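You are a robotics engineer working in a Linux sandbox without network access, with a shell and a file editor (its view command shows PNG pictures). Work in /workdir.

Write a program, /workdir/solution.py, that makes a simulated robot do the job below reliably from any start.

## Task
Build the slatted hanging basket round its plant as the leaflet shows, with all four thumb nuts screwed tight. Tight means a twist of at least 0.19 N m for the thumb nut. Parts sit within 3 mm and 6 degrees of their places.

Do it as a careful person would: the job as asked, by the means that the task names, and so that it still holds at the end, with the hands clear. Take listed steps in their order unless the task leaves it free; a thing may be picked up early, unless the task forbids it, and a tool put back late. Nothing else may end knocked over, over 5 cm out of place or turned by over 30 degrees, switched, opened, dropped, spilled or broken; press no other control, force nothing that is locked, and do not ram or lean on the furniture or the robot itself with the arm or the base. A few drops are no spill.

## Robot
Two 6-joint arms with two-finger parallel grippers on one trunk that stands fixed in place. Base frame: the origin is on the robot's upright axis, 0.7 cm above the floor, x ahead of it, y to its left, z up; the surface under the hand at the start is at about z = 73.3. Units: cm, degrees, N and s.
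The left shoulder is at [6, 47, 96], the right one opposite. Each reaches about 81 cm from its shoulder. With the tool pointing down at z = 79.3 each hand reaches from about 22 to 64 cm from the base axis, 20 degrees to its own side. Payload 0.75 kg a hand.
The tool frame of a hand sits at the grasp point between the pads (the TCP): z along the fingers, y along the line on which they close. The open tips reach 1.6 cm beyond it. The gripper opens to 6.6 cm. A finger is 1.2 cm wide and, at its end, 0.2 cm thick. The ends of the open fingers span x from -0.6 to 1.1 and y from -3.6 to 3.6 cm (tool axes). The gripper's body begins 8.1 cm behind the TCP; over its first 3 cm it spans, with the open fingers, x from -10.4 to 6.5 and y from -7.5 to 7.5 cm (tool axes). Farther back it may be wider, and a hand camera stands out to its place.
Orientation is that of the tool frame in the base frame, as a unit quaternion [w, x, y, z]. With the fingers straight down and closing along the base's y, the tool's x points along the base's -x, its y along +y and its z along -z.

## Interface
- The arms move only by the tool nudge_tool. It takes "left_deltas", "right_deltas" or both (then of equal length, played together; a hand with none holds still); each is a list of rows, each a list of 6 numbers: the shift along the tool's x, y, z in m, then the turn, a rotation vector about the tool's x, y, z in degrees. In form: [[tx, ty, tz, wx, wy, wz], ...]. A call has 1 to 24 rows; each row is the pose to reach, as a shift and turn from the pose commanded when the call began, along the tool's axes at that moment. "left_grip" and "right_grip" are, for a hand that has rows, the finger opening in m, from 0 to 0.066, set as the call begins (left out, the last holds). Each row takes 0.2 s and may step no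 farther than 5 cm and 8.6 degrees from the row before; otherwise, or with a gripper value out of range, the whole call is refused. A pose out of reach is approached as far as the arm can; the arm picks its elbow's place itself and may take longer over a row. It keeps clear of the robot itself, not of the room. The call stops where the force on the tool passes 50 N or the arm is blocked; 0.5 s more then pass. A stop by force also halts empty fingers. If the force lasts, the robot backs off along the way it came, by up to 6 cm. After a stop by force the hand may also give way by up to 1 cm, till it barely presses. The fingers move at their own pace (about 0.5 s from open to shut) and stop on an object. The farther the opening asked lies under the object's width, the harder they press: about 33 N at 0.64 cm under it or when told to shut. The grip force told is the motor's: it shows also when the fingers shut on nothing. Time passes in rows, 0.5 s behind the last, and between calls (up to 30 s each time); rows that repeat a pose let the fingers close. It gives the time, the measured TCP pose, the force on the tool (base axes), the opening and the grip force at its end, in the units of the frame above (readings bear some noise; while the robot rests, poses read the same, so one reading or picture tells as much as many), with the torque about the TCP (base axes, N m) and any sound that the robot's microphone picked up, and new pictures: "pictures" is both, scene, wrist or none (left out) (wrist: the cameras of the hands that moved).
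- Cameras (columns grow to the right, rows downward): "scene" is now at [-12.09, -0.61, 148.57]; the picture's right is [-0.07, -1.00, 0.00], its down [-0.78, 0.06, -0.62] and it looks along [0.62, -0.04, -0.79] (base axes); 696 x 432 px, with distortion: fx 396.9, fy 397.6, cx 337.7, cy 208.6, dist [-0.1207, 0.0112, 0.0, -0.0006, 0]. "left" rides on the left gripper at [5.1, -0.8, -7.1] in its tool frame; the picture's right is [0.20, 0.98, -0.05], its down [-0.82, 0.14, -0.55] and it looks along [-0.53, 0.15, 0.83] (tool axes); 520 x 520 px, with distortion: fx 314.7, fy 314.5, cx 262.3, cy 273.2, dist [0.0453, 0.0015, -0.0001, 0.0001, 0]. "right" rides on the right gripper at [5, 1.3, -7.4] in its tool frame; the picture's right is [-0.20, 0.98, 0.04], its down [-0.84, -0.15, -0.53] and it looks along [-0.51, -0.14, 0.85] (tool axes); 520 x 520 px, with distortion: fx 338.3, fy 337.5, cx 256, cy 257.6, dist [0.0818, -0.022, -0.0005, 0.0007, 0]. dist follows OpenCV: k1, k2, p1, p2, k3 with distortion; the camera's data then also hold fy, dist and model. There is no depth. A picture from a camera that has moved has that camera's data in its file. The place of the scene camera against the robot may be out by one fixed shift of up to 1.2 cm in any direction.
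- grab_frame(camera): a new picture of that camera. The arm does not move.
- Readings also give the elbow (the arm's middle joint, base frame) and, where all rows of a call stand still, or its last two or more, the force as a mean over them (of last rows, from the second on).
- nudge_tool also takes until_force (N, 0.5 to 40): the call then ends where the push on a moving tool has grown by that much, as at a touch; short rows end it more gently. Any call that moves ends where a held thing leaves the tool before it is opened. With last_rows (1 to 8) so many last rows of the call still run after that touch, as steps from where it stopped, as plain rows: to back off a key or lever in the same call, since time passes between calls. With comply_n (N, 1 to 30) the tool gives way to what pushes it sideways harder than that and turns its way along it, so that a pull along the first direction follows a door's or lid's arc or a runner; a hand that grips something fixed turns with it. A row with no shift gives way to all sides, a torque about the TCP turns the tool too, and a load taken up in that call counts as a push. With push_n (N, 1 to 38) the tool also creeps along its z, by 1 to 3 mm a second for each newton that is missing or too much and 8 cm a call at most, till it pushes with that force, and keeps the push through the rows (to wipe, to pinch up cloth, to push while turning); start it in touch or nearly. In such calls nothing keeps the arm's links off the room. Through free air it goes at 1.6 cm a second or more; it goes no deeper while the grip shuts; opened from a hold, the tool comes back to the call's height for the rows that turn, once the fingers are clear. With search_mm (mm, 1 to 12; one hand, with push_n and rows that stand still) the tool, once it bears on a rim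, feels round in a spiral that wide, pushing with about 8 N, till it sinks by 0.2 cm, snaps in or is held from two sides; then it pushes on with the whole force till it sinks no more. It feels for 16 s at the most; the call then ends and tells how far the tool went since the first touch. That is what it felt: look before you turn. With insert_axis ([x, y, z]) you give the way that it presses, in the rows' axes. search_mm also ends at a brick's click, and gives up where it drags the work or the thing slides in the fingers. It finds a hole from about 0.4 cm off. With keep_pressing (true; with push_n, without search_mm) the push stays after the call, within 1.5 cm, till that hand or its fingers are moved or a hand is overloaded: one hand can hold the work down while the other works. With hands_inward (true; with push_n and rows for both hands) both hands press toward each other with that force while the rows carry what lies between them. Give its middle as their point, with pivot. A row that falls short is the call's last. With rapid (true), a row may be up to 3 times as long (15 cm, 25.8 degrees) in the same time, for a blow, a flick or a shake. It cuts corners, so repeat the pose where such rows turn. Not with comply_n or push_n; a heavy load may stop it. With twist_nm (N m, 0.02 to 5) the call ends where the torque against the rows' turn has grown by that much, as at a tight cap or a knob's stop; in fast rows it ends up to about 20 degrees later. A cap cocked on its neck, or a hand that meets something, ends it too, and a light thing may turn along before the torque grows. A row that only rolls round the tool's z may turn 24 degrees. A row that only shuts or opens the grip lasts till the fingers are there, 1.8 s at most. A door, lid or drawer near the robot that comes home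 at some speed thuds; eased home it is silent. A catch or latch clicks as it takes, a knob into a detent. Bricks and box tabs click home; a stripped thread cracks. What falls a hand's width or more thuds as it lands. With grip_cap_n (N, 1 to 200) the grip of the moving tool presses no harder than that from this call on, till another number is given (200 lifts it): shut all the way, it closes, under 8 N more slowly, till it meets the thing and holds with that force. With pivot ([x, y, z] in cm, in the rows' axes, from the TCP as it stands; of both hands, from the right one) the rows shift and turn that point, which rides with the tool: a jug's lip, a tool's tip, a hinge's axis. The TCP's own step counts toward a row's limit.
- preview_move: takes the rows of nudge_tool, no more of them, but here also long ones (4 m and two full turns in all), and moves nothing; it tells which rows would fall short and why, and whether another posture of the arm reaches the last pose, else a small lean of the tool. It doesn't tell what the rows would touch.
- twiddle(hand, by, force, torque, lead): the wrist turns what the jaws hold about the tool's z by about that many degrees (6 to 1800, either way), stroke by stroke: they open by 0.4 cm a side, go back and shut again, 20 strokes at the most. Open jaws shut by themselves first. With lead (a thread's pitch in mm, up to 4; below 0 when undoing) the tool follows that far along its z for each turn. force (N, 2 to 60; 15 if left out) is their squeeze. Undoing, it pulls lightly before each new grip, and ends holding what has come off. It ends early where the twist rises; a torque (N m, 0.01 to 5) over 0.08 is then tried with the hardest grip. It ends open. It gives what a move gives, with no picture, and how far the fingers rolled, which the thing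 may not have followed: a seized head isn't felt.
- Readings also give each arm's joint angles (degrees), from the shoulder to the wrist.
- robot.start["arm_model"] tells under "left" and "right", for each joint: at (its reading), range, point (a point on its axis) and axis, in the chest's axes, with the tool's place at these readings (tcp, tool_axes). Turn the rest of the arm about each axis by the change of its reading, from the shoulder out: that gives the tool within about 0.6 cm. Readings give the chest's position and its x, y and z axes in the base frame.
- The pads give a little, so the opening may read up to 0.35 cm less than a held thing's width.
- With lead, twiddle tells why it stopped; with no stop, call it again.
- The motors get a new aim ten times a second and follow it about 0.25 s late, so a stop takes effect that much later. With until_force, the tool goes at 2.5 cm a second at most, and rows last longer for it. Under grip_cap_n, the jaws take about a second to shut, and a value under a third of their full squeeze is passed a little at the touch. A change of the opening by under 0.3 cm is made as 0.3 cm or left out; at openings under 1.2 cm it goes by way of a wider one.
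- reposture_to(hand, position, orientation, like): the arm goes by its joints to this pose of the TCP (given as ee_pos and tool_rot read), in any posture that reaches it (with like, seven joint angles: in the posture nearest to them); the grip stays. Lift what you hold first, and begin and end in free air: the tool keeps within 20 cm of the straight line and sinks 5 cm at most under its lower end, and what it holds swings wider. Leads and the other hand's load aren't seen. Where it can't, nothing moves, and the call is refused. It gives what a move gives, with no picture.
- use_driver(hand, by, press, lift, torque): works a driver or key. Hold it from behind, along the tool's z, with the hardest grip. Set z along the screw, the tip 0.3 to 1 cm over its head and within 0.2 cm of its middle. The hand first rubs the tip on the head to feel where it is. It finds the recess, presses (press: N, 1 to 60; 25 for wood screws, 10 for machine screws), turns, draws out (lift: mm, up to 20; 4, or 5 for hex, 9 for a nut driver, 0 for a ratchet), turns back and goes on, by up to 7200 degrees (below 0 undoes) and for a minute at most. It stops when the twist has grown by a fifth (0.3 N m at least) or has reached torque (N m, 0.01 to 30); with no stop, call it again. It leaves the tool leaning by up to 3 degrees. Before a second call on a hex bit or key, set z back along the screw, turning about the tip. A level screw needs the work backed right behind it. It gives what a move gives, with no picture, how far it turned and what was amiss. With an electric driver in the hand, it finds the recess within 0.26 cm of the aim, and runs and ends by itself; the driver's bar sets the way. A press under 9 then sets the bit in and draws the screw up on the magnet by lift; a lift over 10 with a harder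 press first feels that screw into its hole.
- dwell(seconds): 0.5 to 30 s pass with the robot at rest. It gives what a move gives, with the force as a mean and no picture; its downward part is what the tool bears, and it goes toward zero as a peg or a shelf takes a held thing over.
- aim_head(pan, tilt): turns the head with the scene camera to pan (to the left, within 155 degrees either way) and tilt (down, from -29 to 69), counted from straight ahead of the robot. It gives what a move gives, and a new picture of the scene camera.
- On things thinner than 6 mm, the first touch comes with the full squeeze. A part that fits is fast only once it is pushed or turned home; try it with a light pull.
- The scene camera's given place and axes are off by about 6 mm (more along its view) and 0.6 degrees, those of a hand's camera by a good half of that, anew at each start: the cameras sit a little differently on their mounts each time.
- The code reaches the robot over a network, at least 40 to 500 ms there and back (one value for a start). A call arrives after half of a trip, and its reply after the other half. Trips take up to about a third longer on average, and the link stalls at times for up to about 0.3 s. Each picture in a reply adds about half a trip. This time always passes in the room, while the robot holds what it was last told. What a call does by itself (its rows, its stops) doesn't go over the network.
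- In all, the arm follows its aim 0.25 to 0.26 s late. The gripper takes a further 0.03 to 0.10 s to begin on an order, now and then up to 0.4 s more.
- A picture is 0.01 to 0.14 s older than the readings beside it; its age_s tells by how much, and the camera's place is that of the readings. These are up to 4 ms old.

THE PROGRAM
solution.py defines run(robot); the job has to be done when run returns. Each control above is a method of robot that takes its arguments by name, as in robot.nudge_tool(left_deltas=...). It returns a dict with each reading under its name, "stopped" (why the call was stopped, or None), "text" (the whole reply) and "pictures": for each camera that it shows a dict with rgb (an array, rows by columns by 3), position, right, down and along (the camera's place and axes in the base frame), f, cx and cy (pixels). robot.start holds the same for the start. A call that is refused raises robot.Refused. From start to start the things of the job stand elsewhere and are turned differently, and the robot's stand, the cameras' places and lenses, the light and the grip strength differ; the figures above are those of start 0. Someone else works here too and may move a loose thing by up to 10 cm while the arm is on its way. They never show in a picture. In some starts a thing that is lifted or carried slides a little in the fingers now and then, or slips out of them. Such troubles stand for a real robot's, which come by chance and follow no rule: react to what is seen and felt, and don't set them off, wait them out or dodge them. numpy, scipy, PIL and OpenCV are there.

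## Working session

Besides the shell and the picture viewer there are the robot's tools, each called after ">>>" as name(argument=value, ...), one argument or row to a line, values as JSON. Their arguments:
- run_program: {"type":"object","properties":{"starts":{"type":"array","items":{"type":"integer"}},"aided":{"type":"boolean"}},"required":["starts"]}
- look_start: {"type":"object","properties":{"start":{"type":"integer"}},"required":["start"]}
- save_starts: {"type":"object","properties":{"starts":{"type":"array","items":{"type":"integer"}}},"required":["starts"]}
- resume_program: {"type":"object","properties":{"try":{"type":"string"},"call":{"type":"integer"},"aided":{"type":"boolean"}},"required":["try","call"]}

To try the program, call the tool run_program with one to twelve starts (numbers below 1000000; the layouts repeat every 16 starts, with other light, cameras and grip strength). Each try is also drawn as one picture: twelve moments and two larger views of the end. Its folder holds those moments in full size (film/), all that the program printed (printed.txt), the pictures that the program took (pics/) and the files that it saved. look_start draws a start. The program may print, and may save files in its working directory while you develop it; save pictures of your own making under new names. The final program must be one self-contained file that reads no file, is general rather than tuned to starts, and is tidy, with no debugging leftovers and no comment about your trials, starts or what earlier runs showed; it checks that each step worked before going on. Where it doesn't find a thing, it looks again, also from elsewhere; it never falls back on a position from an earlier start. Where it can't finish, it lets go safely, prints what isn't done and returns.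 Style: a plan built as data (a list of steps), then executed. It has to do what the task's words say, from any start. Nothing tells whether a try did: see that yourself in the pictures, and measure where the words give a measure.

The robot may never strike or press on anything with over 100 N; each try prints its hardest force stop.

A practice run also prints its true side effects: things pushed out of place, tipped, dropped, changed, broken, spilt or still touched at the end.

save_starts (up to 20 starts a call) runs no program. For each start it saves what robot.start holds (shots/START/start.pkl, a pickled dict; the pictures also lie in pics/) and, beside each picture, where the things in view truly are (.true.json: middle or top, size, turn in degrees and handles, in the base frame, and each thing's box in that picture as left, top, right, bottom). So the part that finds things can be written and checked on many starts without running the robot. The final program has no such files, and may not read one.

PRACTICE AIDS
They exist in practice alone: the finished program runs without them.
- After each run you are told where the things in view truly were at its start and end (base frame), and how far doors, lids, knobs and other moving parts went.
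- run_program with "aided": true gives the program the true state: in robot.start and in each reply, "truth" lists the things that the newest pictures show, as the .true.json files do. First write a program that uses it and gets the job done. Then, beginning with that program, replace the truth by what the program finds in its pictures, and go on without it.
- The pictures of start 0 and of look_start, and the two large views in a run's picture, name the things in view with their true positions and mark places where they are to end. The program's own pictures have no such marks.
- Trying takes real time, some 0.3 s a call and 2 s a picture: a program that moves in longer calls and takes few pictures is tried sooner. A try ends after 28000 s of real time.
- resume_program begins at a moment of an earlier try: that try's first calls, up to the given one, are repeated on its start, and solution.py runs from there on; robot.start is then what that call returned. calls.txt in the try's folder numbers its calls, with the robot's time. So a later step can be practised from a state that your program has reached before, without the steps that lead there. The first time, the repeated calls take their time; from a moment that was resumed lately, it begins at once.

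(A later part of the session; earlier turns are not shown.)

```bash
cd /workdir && cat src/00_head.py src/10_geometry.py src/20_arm.py
```

```text
"""Build the slatted hanging basket round its plant.

Lengths are in cm, angles in degrees, all places in the robot's base frame.
"""
import copy
import itertools
from dataclasses import dataclass, replace
from functools import cache, cached_property

import cv2
import numpy as np
from scipy import ndimage
from scipy.sparse import coo_matrix
from scipy.sparse.csgraph import connected_components
from scipy.spatial.transform import Rotation
import devlog as dev  # DEV


class Setback(Exception):
    """An attempt went wrong in a way that another attempt may put right."""


# ---------------------------------------------------------------- geometry

UP = np.array([0.0, 0.0, 1.0])


def rot_x(angle):
    c, s = np.cos(np.radians(angle)), np.sin(np.radians(angle))
    return np.array([[1, 0, 0], [0, c, -s], [0, s, c]])


def rot_y(angle):
    c, s = np.cos(np.radians(angle)), np.sin(np.radians(angle))
    return np.array([[c, 0, s], [0, 1, 0], [-s, 0, c]])


def rot_z(angle):
    c, s = np.cos(np.radians(angle)), np.sin(np.radians(angle))
    return np.array([[c, -s, 0], [s, c, 0], [0, 0, 1]])


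def from_rotvec(vector):
    return cv2.Rodrigues(np.radians(np.asarray(vector, float)))[0]


def to_rotvec(matrix):
    return Rotation.from_matrix(matrix).as_rotvec(degrees=True)


def norm(vectors):
    return np.linalg.norm(vectors, axis=-1)


def unit(vectors):
    return vectors / (norm(vectors)[..., None] + 1e-12)


def heading(vector):
    return float(np.degrees(np.arctan2(vector[1], vector[0])))


def wrap(angle, period=360.0):
    return (angle + period / 2) % period - period / 2


def circle(radius, z=0.0, count=24):
    angles = (np.arange(count) + 0.5) * 2 * np.pi / count
    return np.c_[radius * np.cos(angles), radius * np.sin(angles), np.full(count, z)]


class Pose:
    """A rigid frame: its origin p and the matrix R whose columns are its axes."""

    def __init__(self, p=(0, 0, 0), R=np.eye(3)):
        self.p, self.R = np.array(p, float), np.array(R, float)

    def __matmul__(self, other):
        return Pose(self.p + self.R @ other.p, self.R @ other.R)

    def __call__(self, points):
        return np.asarray(points, float) @ self.R.T + self.p

    @property
    def inverse(self):
        return Pose(-self.p @ self.R, self.R.T)

    @property
    def yaw(self):
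        return heading(self.R[:, 0])

    def shifted(self, shift):
        return Pose(self.p + shift, self.R)

    def raised(self, height):
        return self.shifted(UP * height)

    def nudged(self, change):
        """The pose after a shift and a turn (six numbers) along its own axes."""
        return self @ Pose(change[:3], from_rotvec(change[3:6]))

    def towards(self, other, share):
        turn = to_rotvec(self.R.T @ other.R) * share
        return Pose(self.p + (other.p - self.p) * share, self.R @ from_rotvec(turn))


FINGERS_DOWN = np.diag([-1.0, 1.0, -1.0])


# ---------------------------------------------------------------- pictures

class View:
    """A picture with its lens and the pose of the camera that took it."""

    def __init__(self, picture, arm=None):
        self.rgb = np.ascontiguousarray(picture["rgb"], np.uint8)
        self.f = float(picture["f"])
        self.matrix = np.array([[self.f, 0, picture["cx"]],
                                [0, picture.get("fy", self.f), picture["cy"]], [0, 0, 1]])
        self.dist = np.array(picture.get("dist", np.zeros(5)), float)
        axes = np.array([picture["right"], picture["down"], picture["along"]], float).T
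        self.pose = Pose(picture["position"], Rotation.from_matrix(axes).as_matrix())
        self.clear = np.ones(self.rgb.shape[:2], bool)
        if arm is not None:
            self.arm, self.side, self.motors, self.gap = arm, arm.side, arm.motors.copy(), arm.gap
            self.attach(arm)

    def attach(self, arm):
        """Take the camera's pose from the arm's calibration and blank out the fingers."""
        self.tool = arm.pose_at(self.motors)
        self.pose = self.tool @ arm.mount
        self.clear[:] = True
        for side in (-1, 1):
            self.blank(self.tool(finger_points(self.gap, side)), 13 if arm.calibrated else 61)

    def blank(self, points, margin=13):
        """Disregard what the convex body spanned by these points hides."""
        self.clear &= cv2.dilate(self.silhouette(points), np.ones((margin, margin), np.uint8)) == 0

    def in_tool_frame(self):
        twin = copy.copy(self)
        twin.pose = self.arm.mount
        return twin

    @cached_property
    def colour(self):
        """The picture, balanced against the table's paint."""
        return cv2.GaussianBlur((self.rgb * self.arm.balance).astype(np.float32), (0, 0), 0.6)

    def project(self, points):
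        local = (np.asarray(points, float) - self.pose.p) @ self.pose.R
        x, y = np.moveaxis(local[..., :2] / np.maximum(local[..., 2:], 0.3), -1, 0)
        k1, k2, p1, p2, k3 = self.dist
        r2 = np.minimum(x * x + y * y, 3.0)
        radial = 1 + r2 * (k1 + r2 * (k2 + r2 * k3))
        u = x * radial + 2 * p1 * x * y + p2 * (r2 + 2 * x * x)
        v = y * radial + 2 * p2 * x * y + p1 * (r2 + 2 * y * y)
        return np.stack([u, v], -1) * self.matrix.diagonal()[:2] + self.matrix[:2, 2]

    def local_rays(self, pixels):
        pixels = np.asarray(pixels, float)
        flat = cv2.undistortPointsIter(pixels.reshape(-1, 1, 2), self.matrix, self.dist, None, None,
                                       (cv2.TERM_CRITERIA_COUNT, 20, 0)).reshape(-1, 2)
        return unit(np.c_[flat, np.ones(len(flat))]).reshape(*pixels.shape[:-1], 3)

    def shows(self, pixels, border=2):
        """Which pixels lie inside the picture and beside the fingers."""
        rows, cols = self.clear.shape
        u, v = np.moveaxis(np.round(pixels).astype(int), -1, 0)
        inside = (u >= border) & (u < cols - border) & (v >= border) & (v < rows - border)
        return inside & self.clear[v.clip(0, rows - 1), u.clip(0, cols - 1)]

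    def silhouette(self, points):
        """Mask of the convex body spanned by these points."""
        mask = np.zeros(self.rgb.shape[:2], np.uint8)
        points = points[(points - self.pose.p) @ self.pose.R[:, 2] > 0.3]
        if len(points) > 2:
            pixels = np.round(self.project(points)).clip(-20000, 20000).astype(np.int32)
            cv2.fillConvexPoly(mask, cv2.convexHull(pixels), 1)
        return mask


def sample(image, pixels):
    """Interpolated values of an image on a two-dimensional array of pixel places."""
    return cv2.remap(image, np.asarray(pixels, np.float32), None, cv2.INTER_LINEAR,
                     borderMode=cv2.BORDER_REPLICATE)


# ---------------------------------------------------------------- arms

FINGERTIP = 1.6           # how far the tips reach beyond the grasp point
WIDE_OPEN, SHUT = 6.6, 0.08
WRIST_TO_TOOL = np.array([[0.0, 0, 1], [0, 1, 0], [-1, 0, 0]])
MOTOR_LOW = np.array([-100.0, -60, 24, -150, 8, -168])
MOTOR_HIGH = np.array([100.0, 69.3, 165, 150, 122, 168])
STIFFNESS = np.array([3.5, 3.5, 4.2, 1.0, 1.0, 0.25])      # of the motors, in N m for each degree
# A finger's cross-sections, from the tip back: z, lowest x, highest x, thickness.
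FINGER = np.array([[1.6, -0.6, 0.7, 0.2], [-1.4, -1.5, 1.6, 1.3],
                   [-4.8, -2.6, 2.6, 2.0], [-7.8, -2.3, 2.3, 2.2]])


@cache
def finger_points(gap, side):
    """Points on the surface of one finger, in the tool frame."""
    z = np.linspace(FINGER[-1, 0], FINGER[0, 0], 15)
    low, high, thick = (np.interp(z, FINGER[::-1, 0], FINGER[::-1, k]) for k in (1, 2, 3))
    return np.vstack([np.c_[low + (high - low) * across, side * (gap / 2 + thick * out), z]
                      for across in (0, 0.25, 0.5, 0.75, 1) for out in (0, 1)])


def box_points(xs, ys, zs, step=0.9):
    spans = [np.linspace(a, b, int(np.ceil((b - a) / step)) + 1) for a, b in (xs, ys, zs)]
    grid = np.stack(np.meshgrid(*spans, indexing="ij"), -1)
    shell = np.ones(grid.shape[:3], bool)
    shell[1:-1, 1:-1, 1:-1] = False
    return grid[shell]


class Arm:
    """One arm: its kinematics, its calibration and its moves, which make up for joint friction."""

    def __init__(self, robot, side):
        self.robot, self.side = robot, side
        self.inward = 1 if side == "right" else -1
        model = robot.start["arm_model"][side]
        points = np.array(model["point"]) + robot.start["chest position"]
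        self.shoulder = points[1]
        start = self._angles(model["at"])
        self.upper = (points[3] - points[1]) @ rot_z(start[0]) @ rot_y(start[1]) * [1, 0, 1]
        self.fore = norm(points[5] - points[3])
        self.hand = norm(np.subtract(model["tcp"], model["point"][5]))
        self.offsets = np.zeros(6)
        self.calibrated = False
        # Where a motor comes to rest against its aim after moving down (row 0) or up (row 1).
        self.lag = np.array([[0.15, 1.15, 0.6, 0.3, 0.3, 0.15], [-0.15, -0.7, -0.45, -0.2, -0.2, -0.15]])
        self.sense = np.zeros(6)
        self.read(robot.start)
        self.aim, self.anchored = self.motors.copy(), False
        self.mount = self.pose.inverse @ View(robot.start["pictures"][side]).pose
        self.body = np.vstack([box_points((-1.9, 1.9), (-7.5, 7.5), (-10.2, -7.8)),
                               box_points((-3, 3), (-3.5, 3.5), (-17, -9), 1.5),
                               box_points((-10.4, -3), (-2.2, 2.2), (-14, -10), 1.2),
                               box_points((-3, 1.4), (-1, 1), (-2, 0.4)) + self.mount.p])

    def _angles(self, reading):
        return np.delete(reading, 2) * [self.inward, 1, 1, self.inward, 1, self.inward]

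    def forward(self, joints):
        upper = rot_z(joints[0]) @ rot_y(joints[1])
        fore = upper @ rot_y(joints[2] - 90)
        hand = fore @ rot_x(joints[3]) @ rot_y(joints[4]) @ rot_x(joints[5])
        tip = self.shoulder + upper @ self.upper + fore[:, 0] * self.fore + hand[:, 0] * self.hand
        return Pose(tip, hand @ WRIST_TO_TOOL)

    def pose_at(self, motors):
        return self.forward(motors + self.offsets)

    @property
    def pose(self):
        return self.pose_at(self.motors)

    def solve(self, pose, margin=0.0):
        """The motor angles that put the tool at this pose, or None if it is out of reach."""
        wrist = pose.p - pose.R[:, 2] * self.hand - self.shoulder
        span, upper = norm(wrist), norm(self.upper)
        bend = (span ** 2 - upper ** 2 - self.fore ** 2) / (2 * upper * self.fore)
        if abs(bend) >= 1:
            return None
        crook = np.arctan2(self.upper[0], self.upper[2])
        rise = np.arccos((span ** 2 + upper ** 2 - self.fore ** 2) / (2 * span * upper))
        base = np.degrees([np.arctan2(wrist[1], wrist[0]),
                           np.arctan2(norm(wrist[:2]), wrist[2]) - rise - crook, np.arccos(bend) + crook])
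        m = (rot_z(base[0]) @ rot_y(base[1] + base[2] - 90)).T @ pose.R @ WRIST_TO_TOOL.T
        hand = np.degrees([np.arctan2(m[1, 0], -m[2, 0]), np.arccos(np.clip(m[0, 0], -1, 1)),
                           np.arctan2(m[0, 1], m[0, 2])])
        motors, margin = np.r_[base, hand] - self.offsets, margin * np.array([1, 0.5, 0.7, 1, 1.5, 1])
        if np.any(motors < MOTOR_LOW + margin) or np.any(motors > MOTOR_HIGH - margin):
            return None
        return motors

    def reach_to(self, point):
        return norm(np.asarray(point)[..., :2] - self.shoulder[:2])

    def forearm(self, motors):
        """Points along the arm's middle line from the wrist to the elbow."""
        joints, tool = motors + self.offsets, self.pose_at(motors)
        elbow = self.shoulder + rot_z(joints[0]) @ rot_y(joints[1]) @ self.upper
        return np.linspace(tool([0, 0, -self.hand]), elbow, 12)

    def jacobian(self, motors, point=(0, 0, 0)):
        """Shift of a point of the tool frame for one degree of each motor."""
        here = self.forward(motors)(point)
        return np.array([self.forward(motors + step)(point) - here for step in np.eye(6) * 0.01]).T * 100

    def read(self, reply):
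        """Take over a reply's readings; the tool's place refines the rounded joint angles."""
        rough = self._angles(reply[f"{self.side}_joint angles"])
        slope = self.jacobian(rough)
        miss = reply[f"{self.side}_ee_pos"] - self.forward(rough).p
        self.motors = rough + slope.T @ np.linalg.solve(slope @ slope.T + 0.15 * np.eye(3), miss)
        self.gap = reply[f"{self.side}_finger_gap"]
        self.force = np.array(reply[f"{self.side}_force"])
        self.twist = -self.forward(self.motors).R[:, 2] @ reply[f"{self.side}_ft_torque"]

    def send(self, aims, grip=None, look=False, **options):
        """Play a list of motor aims as rows. Returns the hand camera's view if one is asked for."""
        aims = list(aims)
        while aims:
            batch, aims = aims[:20], aims[20:]
            origin = self.forward(self.aim).inverse
            steps = [origin @ self.forward(aim) for aim in batch]
            call = {f"{self.side}_deltas": [np.r_[s.p / 100, to_rotvec(s.R)].tolist() for s in steps]}
            if grip is not None:
                call[f"{self.side}_grip"] = float(np.clip(grip, 0, WIDE_OPEN)) / 100
            if look and not aims:
                call["pictures"] = "wrist"
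            reply = self.robot.nudge_tool(**call, **options)
            self.read(reply)
            self.aim = batch[-1].copy()
            if reply["stopped"]:
                self.aim, self.anchored = self.motors.copy(), False
                raise Setback(f"the {self.side} arm was stopped: {reply['stopped']}")
        return View(reply["pictures"][self.side], self) if look else None

    def anchor(self):
        """In free air, give the arm an absolute aim, so that later rows start from a known pose."""
        if not self.anchored:
            motors = np.clip(self.motors, MOTOR_LOW, MOTOR_HIGH)
            pose = self.forward(motors)
            like = np.insert(motors * [self.inward, 1, 1, self.inward, 1, self.inward], 2, 0)
            quaternion = np.roll(Rotation.from_matrix(pose.R).as_quat(), 1)
            reply = self.robot.reposture_to(hand=self.side, position=pose.p.tolist(),
                                            orientation=quaternion.tolist(), like=like.tolist())
            self.read(reply)
            self.aim, self.anchored = motors, not reply["stopped"]

    def _lead(self, sense):
        """How far each aim must lie ahead for a motor that moves in this sense (0: rests)."""
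        return -(self.lag[0] * (1 - sense) + self.lag[1] * (1 + sense)) / 2

    def follow(self, path, hold=0, learn=True, **options):
        """Move along a list of motor angles, one to a row."""
        path = np.array([self.motors, *path])
        travel = np.abs(np.diff(path, axis=0)).sum(0)
        aims = []
        for before, after in zip(path, path[1:]):
            self.sense = np.where(np.abs(after - before) > 1e-4, np.sign(after - before), self.sense) * (travel > 0.03)
            aims += self._between(aims[-1] if aims else self.aim, after + self._lead(self.sense), 4.8, 8.4)
        view = self.send(aims + aims[-1:] * hold, **options)
        if learn:
            last_run = (path[-1] - np.where(self.sense > 0, path.min(0), path.max(0))) * self.sense
            moved = np.abs(self.motors - path[0]) > 0.05
            for joint in np.flatnonzero((last_run > 0.03) & (self.sense != 0)):
                miss = np.clip(self.motors[joint] - path[-1, joint], -0.6, 0.6)
                self.lag[int(self.sense[joint] > 0), joint] += (0.35 if moved[joint] else 0.6) * miss
        return view

    def _between(self, start, end, shift, turn):
        """Motor angles from start (left out) to end in steps of at most this shift and turn."""
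        count = 1
        while True:
            path = [start + (end - start) * k / count for k in range(count + 1)]
            poses = [self.forward(motors) for motors in path]
            worst = max(max(norm(b.p - a.p) / shift, norm(to_rotvec(a.R.T @ b.R)) / turn)
                        for a, b in zip(poses, poses[1:]))
            worst = max(worst, np.abs(end - start).max() / count / 12)
            if worst <= 1:
                return path[1:]
            count = max(count + 1, int(count * worst))

    def reach(self, pose):
        motors = self.solve(pose)
        if motors is None:
            raise Setback(f"a pose is out of the {self.side} arm's reach")
        return motors

    def line(self, start, end, step):
        """Motor angles along a straight line of the tool."""
        count = max(1, int(np.ceil(max(norm(end.p - start.p) / step, norm(to_rotvec(start.R.T @ end.R)) / 7))))
        return [self.reach(start.towards(end, (k + 1) / count)) for k in range(count)]

    def sweep(self, start, end):
        """Motor angles along the joints' shortest way, with a pause at its start so that no corner is cut."""
        return [start] + self._between(start, end, 3.4, 7.5)

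    def level_sweep(self, start, end):
        """Like sweep, but by way of a pose in which a load is as level as at both ends."""
        middle, turn = (start + end) / 2, self.pose_at(start).towards(self.pose_at(end), 0.5).R
        stops = [self.solve(Pose(self.pose_at(middle).p, rot_z(yaw) @ turn)) for yaw in (0, 180)]
        stop = min((stop for stop in stops if stop is not None), key=lambda stop: norm(stop - middle), default=middle)
        return self.sweep(start, stop) + self.sweep(stop, end)

    def staged_sweep(self, start, end):
        """Like sweep, but the hand rolls before the arm sets out."""
        stop = np.r_[start[:5], end[5]]
        return self.sweep(start, stop) + self.sweep(stop, end)

    def way(self, start, pose):
        """Motor angles to a pose: along a straight line if the arm can follow one."""
        try:
            return [start] + self.line(self.pose_at(start), pose, 2.5)
        except Setback:
            return self.sweep(start, self.reach(pose))

    def slide(self, *poses, step=2.5, **options):
        """Move the tool in straight lines through these poses."""
        path = []
        for start, end in zip((self.pose, *poses), poses):
            path += self.line(start, end, step)
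        return self.follow(path, **options)

    def swing(self, pose, **options):
        """Move to a pose by the joints' shortest way."""
        return self.follow(self.sweep(self.motors, self.reach(pose))[1:], **options)

    def settle(self, pose, tolerance, points=((0, 0, 0),), slack=0.15, tries=10):
        """Correct until these tool points lie within tolerance sideways, and within slack in height."""
        wanted = self.reach(pose)
        weights = np.tile([1 / tolerance, 1 / tolerance, 1 / slack], len(points))
        slope = np.vstack([self.jacobian(wanted + self.offsets, point) for point in points]) * weights[:, None]
        for attempt in range(tries + 1):
            miss = pose(points) - self.pose(points)
            error = wanted - self.motors
            if norm(miss[:, :2]).max() < tolerance and np.abs(miss[:, 2]).max() < slack and np.abs(error).max() < 1.2:
                return True
            if attempt < tries:
                self.follow([self.motors + self._fewest_motors(slope, miss.ravel() * weights, error)], hold=1)
        return False

    @staticmethod
    def _fewest_motors(slope, miss, error):
        """The correction with the least expected miss: each motor that moves adds its own scatter."""
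        scatter = np.array([0.07, 0.1, 0.1, 0.16, 0.16, 0.12])
        slope, miss = np.vstack([slope, np.eye(6) / 0.9]), np.r_[miss, error / 0.9]
        best, least = error, np.inf
        for used in itertools.product((False, True), repeat=6):
            used = np.array(used)
            if used.any():
                step = np.zeros(6)
                step[used] = np.linalg.lstsq(slope[:, used], miss, rcond=None)[0]
                likely = np.sign(step) * np.maximum(np.abs(step), 1.5 * scatter)
                cost = np.sum((slope @ likely - miss) ** 2) + np.sum((slope * scatter * used) ** 2)
                if cost < least:
                    best, least = step, cost
        return best

    def rest(self, rows=1, **options):
        """Hold still, to work the fingers or to take a picture."""
        return self.send([self.aim] * rows, **options)

    def roll(self, angle, **options):
        """Turn the last joint alone to this angle."""
        angles = np.linspace(self.aim[5], angle, int(abs(angle - self.aim[5]) / 23.5) + 2)[1:]
        return self.send([np.r_[self.aim[:5], value] for value in angles], **options)

    def press(self, force):
        """Push with this force (N) on whatever keeps the tool where it is."""
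        torques = self.jacobian(self.motors + self.offsets).T @ force * np.degrees(0.01)
        self.sense[:] = 0
        aim = self.motors + self._lead(self.sense) + torques / STIFFNESS
        aim[5] = self.motors[5]
        self.send([(self.aim + aim) / 2, aim])

    def above(self, bearing, radius, height, yaw=0.0, pitch=0.0, roll=0.0):
        """A pose with the fingers about downward, given round the shoulder; angles count inward."""
        facing = rot_z(self.inward * bearing)
        turn = rot_z(self.inward * yaw) @ rot_y(-pitch) @ rot_x(self.inward * roll)
        return Pose(self.shoulder * [1, 1, 0] + facing @ [radius, 0, height], facing @ turn @ FINGERS_DOWN)
```

```bash
cd /workdir && cat t66.py; cat src/30_calib.py; cat t65.py
```

```text
from t65 import *
src=open('core.py').read();f=src[src.index('def calibrate'):src.index('# ---------------------------------------------------------------- the kit')]
f=f.replace("    return float(table)","    return float(table),[int(x.sum()) for x in (heights<table-.8,abs(heights-table)<.3,abs(heights-table-1.45)<.3)]")
exec(f,core.__dict__)
seen={}
for d in sorted(glob.glob('runs/03[678]*')+glob.glob('runs/045*')): seen[d.split('start')[1]]=d[5:]
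for run in list(seen.values())[int(sys.argv[1])::2]:
    arms,V=raw(run);z,c=core.calibrate(arms,V);L=open(f'runs/{run}/log.txt').read()
    zs=np.median([float(x) for x in re.findall(r'look (?:brown|white).* z ([\d.]+)',L)])
    print(run[9:],'%.2f'%(z-zs),c,end=' | ')
# ---------------------------------------------------------------- calibration

# Views round each shoulder: bearing, radius, height, yaw, pitch, roll.
SURVEY_VIEWS = [
    (-12, 40, 103, 20, -8, 0), (12, 42, 104, 65, 0, 12), (35, 42, 101, 35, -12, 0), (58, 40, 104, 10, -10, 0),
    (55, 34, 103, -35, 0, 0), (30, 27, 102, -95, -12, 0), (40, 34, 102, -115, -12, 0), (45, 44, 101, -75, 5, 12),
    (28, 46, 103, -10, 5, -20), (15, 40, 102, -55, -5, -12), (40, 28, 106, 0, -10, 18), (20, 30, 101, 10, 8, -18),
    (5, 40, 101, 15, -18, 0), (0, 27, 104, -15, -5, 18), (-10, 27, 102, 130, -12, 0), (-30, 27, 102, 130, -12, 0),
    (-22, 36, 101, 50, 0, -15), (-38, 31, 106, -35, 0, 0), (-28, 27, 104, 0, -8, 0)]


def feature_tracks(views):
    """Features seen in several views: for each sighting its view, its track and its ray."""
    sift = cv2.SIFT_create(1400, contrastThreshold=0.01, enable_precise_upscale=True)
    rays, codes = [], []
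    for view in views:
        grey = cv2.cvtColor(view.rgb, cv2.COLOR_RGB2GRAY)
        spots, code = sift.detectAndCompute(grey, view.clear.astype(np.uint8))
        rays.append(view.local_rays([spot.pt for spot in spots]))
        codes.append(np.sqrt(code / code.sum(1, keepdims=True)))
    first = np.cumsum([0] + [len(r) for r in rays])
    links = []
    for i, j in itertools.combinations(range(len(views)), 2):
        alike = codes[i] @ codes[j].T
        own = np.arange(len(alike))
        match, best = alike.argmax(1), alike.max(1)
        mutual = best >= alike.max(0)[match]
        alike[own, match] = 0
        a = own[mutual & (1 - best < 0.6 * (1 - alike.max(1)))]
        if len(a) < 14:
            continue
        flat = [r[:, :2] / r[:, 2:] for r in (rays[i][a], rays[j][match[a]])]
        agree = cv2.findEssentialMat(*flat, np.eye(3), cv2.RANSAC, 0.99, 1.2 / views[i].f, 150)[1]
        if agree is not None and agree.sum() >= 12:
            a = a[agree.ravel() > 0]
            links.append(np.c_[first[i] + a, first[j] + match[a]])
    if not links:
        raise Setback("the hand cameras' pictures have nothing in common")
    links = np.vstack(links)
    graph = coo_matrix((np.ones(len(links)), links.T), shape=(first[-1], first[-1]))
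    track = connected_components(graph, directed=False)[1]
    seen_in = np.repeat(np.arange(len(views)), np.diff(first))
    sightings = np.bincount(track)
    distinct = np.bincount(np.unique(np.c_[track, seen_in], axis=0)[:, 0])
    keep = ((sightings >= 2) & (sightings == distinct))[track]
    return seen_in[keep], np.unique(track[keep], return_inverse=True)[1], np.vstack(rays)[keep]


def calibrate(arms, views):
    """Find the joints' zero errors and the hand cameras' seats. Returns the table's height."""
    seen_in, track, rays = feature_tracks(views)
    gather = coo_matrix((np.ones(len(track)), (track, np.arange(len(track))))).tocsr()
    spread = np.tile([0.5, 0.6, 0.8, 3, 3, 3, 0.3, 0.3, 0.3, 0.25, 0.25, 0.25], len(arms))

    def triangulate(errors, weights):
        errors = dict(zip(arms, errors.reshape(-1, 12)))
        poses = [arms[v.side].forward(v.motors + errors[v.side][:6]) @ arms[v.side].mount.nudged(errors[v.side][6:])
                 for v in views]
        origins = np.array([pose.p for pose in poses])[seen_in]
        along = np.einsum("nij,nj->ni", np.array([pose.R for pose in poses])[seen_in], rays)
        across = (np.eye(3) * 1.000001 - along[:, :, None] * along[:, None]) * weights[:, None, None] ** 2
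        points = np.linalg.solve((gather @ across.reshape(-1, 9)).reshape(-1, 3, 3),
                                 (gather @ np.einsum("nij,nj->ni", across, origins))[..., None])[..., 0]
        sight = points[track] - origins
        return points, (unit(sight) - along) * views[0].f, norm(sight)

    errors, trust, distance = np.zeros(len(spread)), np.ones(len(track)), np.full(len(track), 40.0)
    for blur in (30, 15, 8, 4, 2, 1, 1, 0.6, 0.6, 0.6, 0.6, 0.6):
        points, miss, distance = triangulate(errors, trust / distance)
        trust = (distance > 12) / (1 + (norm(miss) / blur / 2) ** 2) + 1e-4
        sound = (gather @ (trust > 0.6) >= 3) & (np.abs(points[:, 2] - 74) < 4) & (np.abs(points[:, 1]) < 75)
        heights = points[sound, 2]
        if len(heights) < 15:
            raise Setback("too little of the table was recognised")
        above = heights[:, None] - heights      # the table has many features on it, and none under it
        table = heights[np.sum(np.exp(-(above / 0.2) ** 2) - 1.5 * (above > 0.8), 1).argmax()]
        level = sound * (blur <= 1) * 3 / (1 + ((points[:, 2] - table) / 0.2) ** 2) + 1e-9

        def residuals(trial):
            places, off, _ = triangulate(trial, trust / distance)
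            uneven = places[:, 2] - np.average(places[:, 2], weights=level ** 2)
            return np.r_[(off * trust[:, None]).ravel(), uneven * level, trial / spread]

        now = residuals(errors)
        slope = np.array([residuals(errors + step) - now for step in np.eye(len(errors)) * 1e-3]).T * 1e3
        errors -= np.linalg.solve(slope.T @ slope, slope.T @ now)
    table = np.average(triangulate(errors, trust / distance)[0][:, 2], weights=level ** 2)
    for arm, own in zip(arms.values(), errors.reshape(-1, 12)):
        arm.offsets, arm.mount, arm.calibrated = own[:6], arm.mount.nudged(own[6:]), True
    for view in views:
        view.attach(arms[view.side])
    return float(table)


"""raw survey views -> calibration; dumps heights"""
from lj import *
import core,re,time,lj
def raw(run):
    rp=dev.Replay('/workdir/runs/'+run);arms={s:Arm(rp,s) for s in('left','right')};V=[]
    for nm,k,o in rp.L[1:60]:
        for c in o['pictures']:
            if len(V)<38: arms[c].read(o);V.append(View(dev.withrgb(o)['pictures'][c],arms[c]))
    return arms,V
if __name__=='__main__':
  src=open('core.py').read();f=src[src.index('def calibrate'):src.index('# ---------------------------------------------------------------- the kit')]
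  f=f.replace("        level = sound","        if blur in(1,.6): print(blur,sound.sum(),round(table,2),np.histogram(heights,np.arange(72.5,79,.25))[0])\n        level = sound")
  exec(f,core.__dict__)
  for run in sys.argv[1:]:
    arms,V=raw(run);print(run,core.calibrate(arms,V),*[a.offsets for a in arms.values()])
  mont([V[k].rgb[::-1,::-1,::-1] for k in (2,8,11,21,27,30)],'tmp/m.jpg',3)
```

```bash
cd /workdir && cat src/40_parts.py src/50_see.py
```

```text
# ---------------------------------------------------------------- the kit

# Sizes at scale 1. A part's frame lies in the middle of its underside, with x along its length.
SIZE = {"brown": (15, 1.8, 1.6), "white": (15, 1.8, 1.6), "strap": (14, 1.8, 0.3),
        "nut": (2.46, 2.46, 1.58), "plant": (5.6, 5.6, 8.8), "floor": (15, 15, 2.6), "rods": (12, 12, 13.7),
        "pot": (8.8, 5.0, 2.6)}     # as it lies on its side, up to its axis
NAMES = {"brown": "a brown slat", "white": "a white slat", "strap": "a strap", "nut": "a nut",
         "plant": "the plant", "floor": "the basket's floor"}
SLATS = ("brown", "white")
# The tilts at which a fallen part may lie, each with the tilt at which it is set down to right it.
TOPPLED = {"brown": {90: 40}, "white": {90: 40}, "strap": {99: 22}, "nut": {180: 98, 90: 10}, "plant": {85: 0}}
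ROD = 6.0                 # rods and holes stand this far from the middle
ROD_TOP = 13.7
RING_RADIUS, RING_TOP = 2.55, 3.6
LOOP_LEG, LOOP_TOP, WIRE = 1.8, 4.8, 0.5
HUB_RADIUS, HUB_TOP = 0.68, 0.48
PLANT_TOP, POT_FOOT = 17.0, 2.19
BOARDS = (-6, -3, 0, 3, 6)
CORNERS = np.array([[1, 1, 0], [-1, 1, 0], [-1, -1, 0], [1, -1, 0]]) * ROD

# The room that things take up, as rounded prisms: x, y, half length, half width, radius, foot, top.
RODS = [(x, y, 0, 0, 0.3, 2.6, ROD_TOP) for x, y, _ in CORNERS]
PRISMS = {"brown": [(0, 0, 7.4, 0.8, 0.1, 0, 1.6)], "white": [(0, 0, 7.4, 0.8, 0.1, 0, 1.6)],
          "strap": [(0, 0, 6.9, 0.8, 0.1, 0, 0.3), (0, 0, 1.8, 0, 0.25, 0, 3.6), (0, 0, 1.2, 0, 0.25, 0, LOOP_TOP)],
          "nut": [(0, 0, 0, 0, HUB_RADIUS, 0, HUB_TOP), (0, 0, 0, 0, 1.25, HUB_TOP, 1.58)],
          "plant": [(0, 0, 0, 0, 2.4, 0, 4), (0, 0, 0, 0, 2.8, 4, PLANT_TOP)],
          "floor": [(0, 0, 7.4, 7.4, 0.1, 0, 2.6), (0, 0, 0, 0, RING_RADIUS, 0, RING_TOP), *RODS],
          "rods": RODS,
          "basket": [(0, 0, 7.4, 7.4, 1, 0, ROD_TOP + 0.5), (0, 0, 0, 0, 3.8, 0, 3 + PLANT_TOP),
                     (0, 0, 1.8, ROD, 1.2, 0, 12.2 + LOOP_TOP)]}


def block(length, width, low, high, x=0.0, y=0.0):
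    return np.array([CORNERS / ROD * [length / 2, width / 2, 0] * full + [x, y, z]
                     for full, z in ((0, low), (1, low), (1, high), (0, high))])


def turned(profile, x=0.0, count=24):
    return np.array([circle(radius, z, count) + [x, 0, 0] for radius, z in profile])


def edges_of(rings, step):
    """Points on the edges of a surface given as rings of corners: place, direction and both faces' normals."""
    after = np.roll(rings, -1, 1)
    faces = unit(np.cross(after[1:] - rings[:-1], rings[1:] - after[:-1]))
    edges = np.vstack([np.stack([rings[1:-1], after[1:-1], faces[:-1], faces[1:]], 2).reshape(-1, 4, 3),
                       np.stack([rings[:-1], rings[1:], faces, np.roll(faces, 1, 1)], 2).reshape(-1, 4, 3)])
    points = []
    for start, end, one, other in edges[np.sum(edges[:, 2] * edges[:, 3], 1) < 0.999]:
        count = int(np.ceil(np.sqrt(norm(end - start) / step) * 1.5 - 0.6))
        points += [[start + (end - start) * (k + 0.5) / count, unit(end - start), one, other] for k in range(count)]
    return np.array(points)


@cache
def model_edges(kind):
    length, width, height = SIZE[kind]
    if kind == "floor":
        points = np.vstack([edges_of(block(length, 1.8, height / 2, height, y=y)[1:], 0.25) for y in BOARDS])
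        return points[norm(points[:, 0, :2]) > 3.6]
    if kind == "rods":
        rod = turned([*((0.3, z) for z in (2.6, 5.8, 9, 11, 12.2, 13, ROD_TOP - 0.07)), (0.23, ROD_TOP), (0, ROD_TOP)])
        return np.vstack([edges_of(rod + corner, 0.03) for corner in CORNERS])
    if kind == "nut":
        head = [(0, HUB_TOP), (length / 2, HUB_TOP), (length / 2, height), (0.31, height), (0.31, height - 0.03)]
        hub = [(0.31, 0.03), (0.31, 0), (HUB_RADIUS, 0), (HUB_RADIUS, HUB_TOP)]
        return np.vstack([edges_of(turned(head), 0.15), edges_of(turned(hub), 0.05)])
    if kind == "plant":
        rim = [(2.8, 6.71), (2.82, height), (2.62, height), (2.62, height - 0.01)]
        return edges_of(turned([(0, 0), (POT_FOOT, 0), (2.72, 6.7), *rim], count=36), 0.1)
    edges = [edges_of(block(length, width, 0, height), 0.04)]
    bore = [(0.6, height), (0.5, height), (0.37, height - 0.17), (0.37, height - 0.2)]
    if kind == "strap":
        bore = [(0.6, height), (0.38, height), (0.38, height - 0.03)]
        wire, bend = circle(WIRE / 2, 0, 18) - [LOOP_LEG, 0, 0], LOOP_TOP - LOOP_LEG - WIRE / 2
        arch = [wire @ rot_y(angle).T + UP * bend for angle in range(0, 181, 15)]
        edges.append(edges_of(np.array([wire + UP * height, *arch, arch[-1] + UP * (height - bend)]), 0.08))
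    return np.vstack(edges + [edges_of(turned(bore, x), 0.2) for x in (-ROD, ROD)])


@dataclass(eq=False)
class Part:
    kind: str
    pose: Pose
    scale: float
    built: bool = False
    view: View = None       # the close view that it was last measured in
    twists: tuple = (0.0,)  # what the wrist has felt in turning it

    @property
    def size(self):
        return np.array(SIZE[self.kind]) * self.scale

    def at(self, points):
        """Where points of the scale-1 model are."""
        return self.pose(np.asarray(points, float) * self.scale)

    def varied(self, change):
        """A copy, shifted and turned in its own axes and scaled (seven numbers)."""
        return replace(self, pose=self.pose.nudged(change), scale=self.scale * (1 + change[6]))

    @property
    def tilt(self):
        """Which way it lies: 0 if it is upright, else one of the tilts in TOPPLED."""
        angle = np.degrees(np.arccos(np.clip(self.pose.R[2, 2], -1, 1)))
        return min((0, *TOPPLED.get(self.kind, ())), key=lambda tilt: abs(tilt - angle))

    @property
    def askew(self):
        """Whether it isn't level, be it fallen over or resting on something."""
        return self.pose.R[2, 2] < np.cos(np.radians(3))

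    @property
    def foot(self):
        """The place under its middle."""
        return np.r_[self.pose(UP * self.size[2] / 2)[:2], self.skin()[:, 2].min()]

    def lying(self, foot, yaw, tilt):
        """A copy that lies at this place, tilted about its length."""
        moved = replace(self, pose=Pose(foot, rot_z(yaw) @ rot_x(tilt)))
        return replace(self, pose=moved.pose.shifted(foot - moved.foot))

    @property
    def grasps(self):
        return fallen_grasps(self.kind, self.scale, self.tilt) if self.tilt else grasps_of(self.kind, self.scale)

    def skin(self):
        return self.at(model_skin(self.kind))


@cache
def model_skin(kind):
    """Points all over a part's surface."""
    return np.vstack([box_points((x - a - r, x + a + r), (y - b - r, y + b + r), (low, high), 1.2) if a else
                      np.vstack([circle(r, z, int(3 + 3 * r)) + [x, y, 0] for z in np.linspace(low, high, 8)])
                      for x, y, a, b, r, low, high in PRISMS[kind]])


@dataclass(eq=False)
class Grasp:
    tool: Pose              # in the part's frame
    width: float
    opening: float
    approach: float         # length of the straight way in, along the fingers
    cost: float
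    builds: bool            # whether the part can be built in with it or, if it has fallen over, righted


ROLLS = (0, -12, 12, -24, 24, -32, 32)      # sideways leans of the hand, for what lies far off
LAST_RESORT = 7                             # the cost of grasps that no plan counts on


def grasp_at(contact, width, play, sole, yaw, lean, roll=0, cost=0.0, builds=False, approach=3.0, beyond=1.8):
    """A grasp at a point of a part, with the fingertips staying above the height of sole."""
    turn = rot_z(yaw) @ rot_x(roll) @ rot_y(-lean) @ FINGERS_DOWN
    opening = min(width + 2 * play, WIDE_OPEN)
    room = contact[2] - sole - 0.65 * abs(turn[2, 0]) - (opening / 2 + 0.2) * abs(turn[2, 1])
    beyond = min(beyond, room / -turn[2, 2])
    return Grasp(Pose(contact + turn[:, 2] * (beyond - FINGERTIP), turn), width, opening, approach,
                 cost + abs(lean) / 30 + abs(roll) / 8, builds)


@cache
def grasps_of(kind, scale):
    """The ways to take an upright part, the best first."""
    def point(x, y, z):
        return np.array([x, y, z]) * scale

    width = SIZE[kind][1] * scale
    if kind in SLATS:
        grasps = [grasp_at(rot_z(yaw) @ point(x, 0, 0.9), width, 0.5 if roll else 0.7, 0.15 if roll else 0.35,
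                           yaw, lean, roll, cost=-min(lean, 8) / 15, builds=x == -4.3 and not roll and lean <= 32)
                  for yaw in (0, 180) for x in (-4.3, 0, 4.3) for lean in (-20, -10, 0, 8, 16, 24, 32, 42)
                  for roll in ROLLS]
    elif kind == "strap":
        leans = (-20, -10, 0, 10, 20, 30, 40, 48)
        grasps = [grasp_at(point(0, 0, 4.3), WIRE * scale, 0.5, 1.0, yaw, lean, roll, builds=not roll and lean <= 20)
                  for yaw in (0, 180) for lean in leans for roll in (0, -12, 12, -24, 24)]
        grasps += [grasp_at(point(0, 0, 2.6), (2 * LOOP_LEG + WIRE) * scale, 0.9, 1.0, yaw + skew, lean,
                            cost=0.5 + abs(skew) / 10, approach=4.5)
                   for yaw in (-90, 90) for skew in (0, -15, 15) for lean in leans]
        grasps += [grasp_at(point(x, 0, 2.0), WIRE * scale, 0.45, 0.6, yaw + skew, lean,
                            cost=3 + abs(skew) / 40, beyond=0.9)
                   for x in (-LOOP_LEG, LOOP_LEG) for yaw in (-90, 90)
                   for skew in range(-40, 41, 10) for lean in (40, 48)]
    elif kind == "nut":
        grasps = [grasp_at(point(0, 0, 1.05), width, 0.7, 0.45 - abs(lean) / 250, yaw, lean, builds=not lean)
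                  for yaw in range(0, 360, 15) for lean in (-30, -15, 0, 12, 22, 32, 42)]
        grasps += [grasp_at(point(0, 0, 1.15), width, 0.7, 0, yaw, lean, cost=1, beyond=0.45)
                   for yaw in range(0, 360, 10) for lean in (44, 50)]
        grasps += [grasp_at(point(0, 0, 1.15), width, 0.45, 0.1, yaw, lean, roll, cost=LAST_RESORT, beyond=0.5)
                   for yaw in range(5, 360, 10) for lean in range(-48, 49, 12) for roll in ROLLS[:3]]
    elif kind == "plant":
        grasps = [grasp_at(point(0, 0, 8.0), width, 1.0, 0, yaw, lean, builds=True, approach=6.5, beyond=1.3)
                  for yaw in range(0, 360, 10) for lean in (42, 50, 60)]
    else:
        grasps = [grasp_at(point(0, 0, 3.2), 2 * RING_RADIUS * scale, 1.0, 2.8 * scale, yaw, lean, approach=4.5)
                  for yaw in range(0, 360, 15) for lean in (-8, 0, 8, 16)]
        grasps += [grasp_at(point(x, y, 11.5), 0.6 * scale, 0.8, 0, yaw, lean, cost=5, approach=5.5, beyond=2.2)
                   for x, y, _ in CORNERS for yaw in range(0, 360, 20) for lean in (0, 15, 25)]
    return sorted(grasps, key=lambda grasp: grasp.cost)


@cache
def fallen_grasps(kind, scale, tilt):
    """The ways to take a part that has fallen over."""
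    part = Part(kind, Pose(), scale).lying(np.zeros(3), 0, tilt)
    _, width, height = part.size
    grasps = []
    if kind == "plant":
        grasps += [grasp_at(part.at(UP * 5.3), 5.25 * scale, 0.8, 0.5, yaw, lean,
                            builds=(yaw, lean) == (270, -35), approach=5, beyond=1.2)
                   for yaw in (90, 270) for lean in (0, 15, -18, 30, -35)]
    if kind in ("strap", "nut"):
        level = 2.2 if kind == "strap" else 0.8 if tilt == 180 else 1.05
        across = (2 * LOOP_LEG + WIRE) * scale if kind == "strap" else width
        grasps += [grasp_at(part.at(UP * level), across, 0.7, 0.25 + lean / 250, yaw, lean,
                            builds=(yaw, lean) == (270, -45), beyond=0.6)
                   for yaw in (range(0, 360, 30) if tilt == 180 else (90, 270)) for lean in (0, 15, -22, 30, -45)]
    if kind in ("strap", *SLATS):
        grasps += [grasp_at(np.array([x, 0, 1.35]) * scale, height, 0.5, 0, yaw, lean, roll, cost=abs(x) / 2,
                            builds=kind in SLATS and not roll, beyond=0.45 + abs(roll) / 80)
                   for roll in ROLLS for x in (0, -4.3, 4.3) for yaw in (0, 180) for lean in (0, 15, -15, 30)]
    return [replace(grasp, tool=part.pose.inverse @ grasp.tool) for grasp in grasps]


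# ---------------------------------------------------------------- finding things

TABLE_PAINT = np.array([0.88, 1.0, 0.89])


def ramp(value, zero, one):
    return np.clip((value - zero) / (one - zero), 0, 1)


def balance_of(views, table):
    """The colour gains of a camera that give the table ahead of the robot its known paint."""
    ahead = np.stack(np.meshgrid(np.arange(30.0, 62), np.arange(-45.0, 45), [table]), -1)[:, :, 0]
    colours = np.vstack([sample(view.rgb, view.project(ahead))[view.shows(view.project(ahead))] for view in views])
    mint = colours[:, 1].astype(float) - colours[:, 0]
    return TABLE_PAINT / np.median(colours[mint >= np.percentile(mint, 90) - 12], 0)


def likeness(colour, kind):
    """How well colours, balanced against the table's paint, suit a kind of thing (0 to 1)."""
    red, green, blue = np.moveaxis(colour + 0.02, -1, 0)
    warmth, yellow = (red - blue) / red, (green - blue) / np.maximum(red - blue, 0.01)
    mint = 1 - (red + blue) / (2 * green)
    if kind in ("brown", "floor"):
        return ramp(red / green, 1.05, 1.18) * ramp(yellow, 0.74, 0.62) * ramp(yellow, -0.2, 0) * ramp(red, 0.45, 0.8)
    if kind == "pot":
        return ramp(red / green, 1.06, 1.16) * ramp(yellow, 0.8, 0.66) * ramp(yellow, -0.2, 0) * ramp(red, 0.15, 0.25)
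    if kind == "white":
        return ramp((red + blue) / 2, 0.82, 1.02) * ramp(mint, 0.095, 0.055)
    if kind == "strap":
        grey = np.maximum(ramp(green, 0.88, 0.7) * ramp(mint, 0.11, 0.06), ramp(green, 0.62, 0.48))
        return grey * ramp(warmth, 0.25, 0.14)
    if kind == "nut":
        return ramp(warmth, 0.1, 0.25) * ramp(yellow, 0.46, 0.6) * ramp(yellow, 1.4, 1.2) * ramp(red, 0.35, 0.55)
    if kind == "flower":
        return ramp(mint, -0.35, -0.7) * ramp(blue / green, 1.1, 1.4) * ramp(red, 0.3, 0.5)
    tint = ramp(red / green, 0.99, 0.94) * ramp(mint, 0.03, 0.07) * ramp(blue / green, 0.66, 0.76)
    return tint * ramp(green, 0.45, 0.6)


class Chart:
    """Views laid over each other on a level plane, as if seen from straight above."""

    def __init__(self, views, middle, spans, cell=0.25, steep=0.5, hiding=()):
        axes = [np.arange(-span, span + cell / 2, cell) for span in spans]
        self.points = np.stack(np.meshgrid(*axes, [0.0], indexing="ij"), -1)[:, :, 0] + middle
        self.cell = cell
        layers = np.full((*self.points.shape, len(views)), 255, np.uint8)
        for k, view in enumerate(views):
            pixels, sight = view.project(self.points), unit(self.points - view.pose.p)
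            good = view.shows(pixels) & (sight[..., 2] < -steep) & (sight @ view.pose.R[:, 2] > 0.3)
            if hiding:
                good &= sample(sum(view.silhouette(part.skin()) for part in hiding), pixels) == 0
            layers[good, :, k] = np.minimum(sample(view.colour, pixels)[good] * 120, 254)
        layers.sort(-1)
        count = (layers < 255).sum(-1, keepdims=True)
        self.seen = count[..., 0, 0] > 0
        middles = np.take_along_axis(layers, np.concatenate([np.maximum(count - 1, 0), count], -1) // 2, -1)
        self.colour = (middles.mean(-1) / 120 * self.seen[..., None]).astype(np.float32)

    def like(self, kind):
        return (likeness(self.colour, kind) * self.seen).astype(np.float32)

    def match(self, kind, scale, allowed, least=0.45):
        """The parts of a kind that show in the chart, with their scores, best first."""
        length, width, height = SIZE[kind]
        axis = np.arange(-int((length * 0.72 + 2) / self.cell), int((length * 0.72 + 2) / self.cell) + 1)
        around = np.stack(np.meshgrid(axis, axis, [0], indexing="ij"), -1)[:, :, 0] * self.cell / scale
        evidence = (self.like(kind) - 0.4) * self.seen
        best, yaws = np.zeros(self.seen.shape, np.float32), np.zeros(self.seen.shape)
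        for yaw in [0] if kind == "nut" else range(0, 180, 3):
            x, y, _ = np.moveaxis(np.abs(around @ rot_z(yaw)), -1, 0)
            if kind == "nut":
                body = np.hypot(x, y) < length / 2
                beside = [np.abs(np.hypot(x, y) - length) < 0.5]
            elif kind == "floor":
                body = (x < length / 2) & (y < 6.9) & (np.abs(wrap(y, 3)) < 0.9)
                beside = [(x < 5) & (y < 6) & ~body, np.abs(np.maximum(x, y) - 8.2) < 0.5]
            else:
                body = (x < length / 2) & (y < width / 2)
                beside = [(x < length / 2) & (np.abs(y - width / 2 - 0.9) < 0.7),
                          (np.abs(x - length / 2 - 1) < 0.8) & (y < 1)]
            kernel = body / body.sum() - sum(zone / zone.sum() for zone in beside) / len(beside)
            score = cv2.filter2D(evidence, -1, kernel.astype(np.float32), borderType=cv2.BORDER_CONSTANT)
            yaws[score > best] = yaw
            best = np.maximum(best, score)
        best *= allowed
        found = []
        while best.max() > least:
            index = np.unravel_index(best.argmax(), best.shape)
            pose = Pose(self.points[index] - UP * height * scale, rot_z(yaws[index]))
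            found.append((float(best[index]), Part(kind, pose, scale)))
            best[np.all(np.abs(pose.inverse(self.points)[..., :2]) < [length / 2 + 1, width / 2 + 1], -1)] = 0
        return found


def find_plant(views, places, scale):
    """The plant at the one of these places where the most views show a pot under blossoms."""
    votes = []
    for kind, heights, blur in (("pot", (1, 2.5), 2), ("flower", (12, 14.5), 9)):
        total, count = 0, 0.5
        for view in views:
            mask = cv2.GaussianBlur(likeness(view.colour, kind), (0, 0), blur)
            for height in heights:
                points = places + UP * height * scale
                pixels = view.project(points)
                good = view.shows(pixels) & ((points - view.pose.p) @ view.pose.R[:, 2] > 3)
                total, count = total + good * sample(mask, pixels[None])[0], count + good
        votes.append(total / count)
    score = (votes[0] + 0.15) * votes[1]
    return Part("plant", Pose(places[score.argmax()]), scale) if score.max() > 0.05 else None


PROBE = np.arange(-45, 45.1, 0.5)


def probe_edges(part, view, spread, model):
    """For each edge point in sight: the contrast peaks across it, its weight and how it moves with the pose."""
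    points = part.at(model[:, 0])
    sight = view.pose.p - points
    facing = np.einsum("nkj,nj->nk", model[:, 2:] @ part.pose.R.T, sight) > 0
    pixels = view.project(points)
    along = view.project(points + 0.02 * model[:, 1] @ part.pose.R.T) - pixels + 1e-9
    sharp = np.sum(model[:, 2] * model[:, 3], 1) < 0.9
    weight = np.where(facing.all(1), 0.7 * sharp, facing.any(1)) * ramp(norm(along) * norm(sight) / view.f, 0, 0.014)
    keep = (weight > 0.1) & view.shows(pixels) & (sight @ view.pose.R[:, 2] < -2)
    if part.kind == "plant":
        keep &= np.sum(model[:, 0, :2] * unit((sight @ part.pose.R)[:, :2]), 1) > -0.3
    if part.kind == "nut":
        keep &= (norm(model[:, 0, :2]) > 1) | ((model[:, 0, 2] > 1) == (sight @ part.pose.R[:, 2] > 0))
    if keep.sum() < 12:
        return None
    pixels, along = pixels[keep], unit(along[keep])
    across = along[:, ::-1] * [1, -1]
    lines = pixels[:, None] + across[:, None] * PROBE[:, None]
    profile = sum(sample(view.colour, lines + along[:, None] * k) for k in (-1.5, 0, 1.5)) + 0.5
    slope = 2 * ndimage.gaussian_filter1d(profile, 1.8, axis=1, order=1) / ndimage.uniform_filter1d(profile, 25, axis=1)
    contrast = norm(2 * slope - slope.mean(-1, keepdims=True))
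    peaks = (contrast >= ndimage.maximum_filter1d(contrast, 5, axis=1)) * contrast ** 2 / (contrast ** 2 + 0.04 ** 2)
    moves = [np.sum((view.project(part.varied(step).at(model[keep, 0])) - pixels) * across, 1) * 100
             for step in spread / 100]
    return peaks, weight[keep], np.array(moves).T


def spread_about(centre, amounts):
    """Shifts and turns about a frame given in a part's own frame, as rows for fit_edges."""
    changes = [centre.nudged(step) @ centre.inverse for step in np.diag(amounts) if step.any()]
    return [np.r_[change.p, to_rotvec(change.R), 0] for change in changes]


def fit_edges(part, views, spread, models=None):
    """The part moved so that its edges suit the views, and the share of them that does.

    The spread tells how far it may be off: three shifts and three turns in its own axes, and the scale.
    A matrix gives such changes as its rows. models may give, for each view, the edges to look for.
    """
    models = models or [model_edges(part.kind)] * len(views)
    spread = np.diag(spread) if np.ndim(spread) == 1 else np.array(spread)
    spread = spread[spread.any(1)]
    dice = np.random.default_rng(0)
    change, share = np.zeros(len(spread)), 0.0
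    for scatter in (1.0, 0.3, 0.0):
        probes = [probe_edges(part.varied(change @ spread), view, spread, model) for view, model in zip(views, models)]
        if not any(probes):
            return part, 0.0
        peaks, weight, moves = (np.concatenate(column) for column in zip(*filter(None, probes)))
        step = np.zeros(len(spread))
        if scatter:
            few = dice.permutation(len(peaks))[:500]
            trials = dice.normal(0, scatter, (1500, len(spread)))
            for _ in range(7):
                blur = max(0.8, 0.25 * np.std(trials @ moves[few].T, 0).mean())
                near = np.minimum(ndimage.gaussian_filter1d(peaks[few], 2 * blur, axis=1) * 5 * blur, 1)
                index = np.round((trials @ moves[few].T - PROBE[0]) * 2).astype(int).clip(0, len(PROBE) - 1)
                merit = near[np.arange(len(few)), index] @ weight[few] / weight[few].sum()
                best = trials[np.argsort(0.008 * norm(change + trials) ** 2 - merit)[:60]]
                base, one, other = (dice.choice(best, 700) for _ in range(3))
                trials = np.vstack([best, base + 0.5 * (one - other)])
            step = best[0]
        for blur in (1.5, 1.2, 1, 0.8, 0.8, 0.8):
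            pull = peaks * np.exp(-0.5 * ((PROBE - (moves @ step)[:, None]) / blur) ** 2)
            mass = pull.sum(1) + 1e-9
            trust = weight * mass / 4
            step = np.linalg.solve(moves.T * trust @ moves + np.eye(len(spread)),
                                   moves.T @ (trust * (pull @ PROBE) / mass) - change)
        change, share = change + step, float(np.average(mass > 0.25, weights=weight))
    return part.varied(change @ spread), share
```

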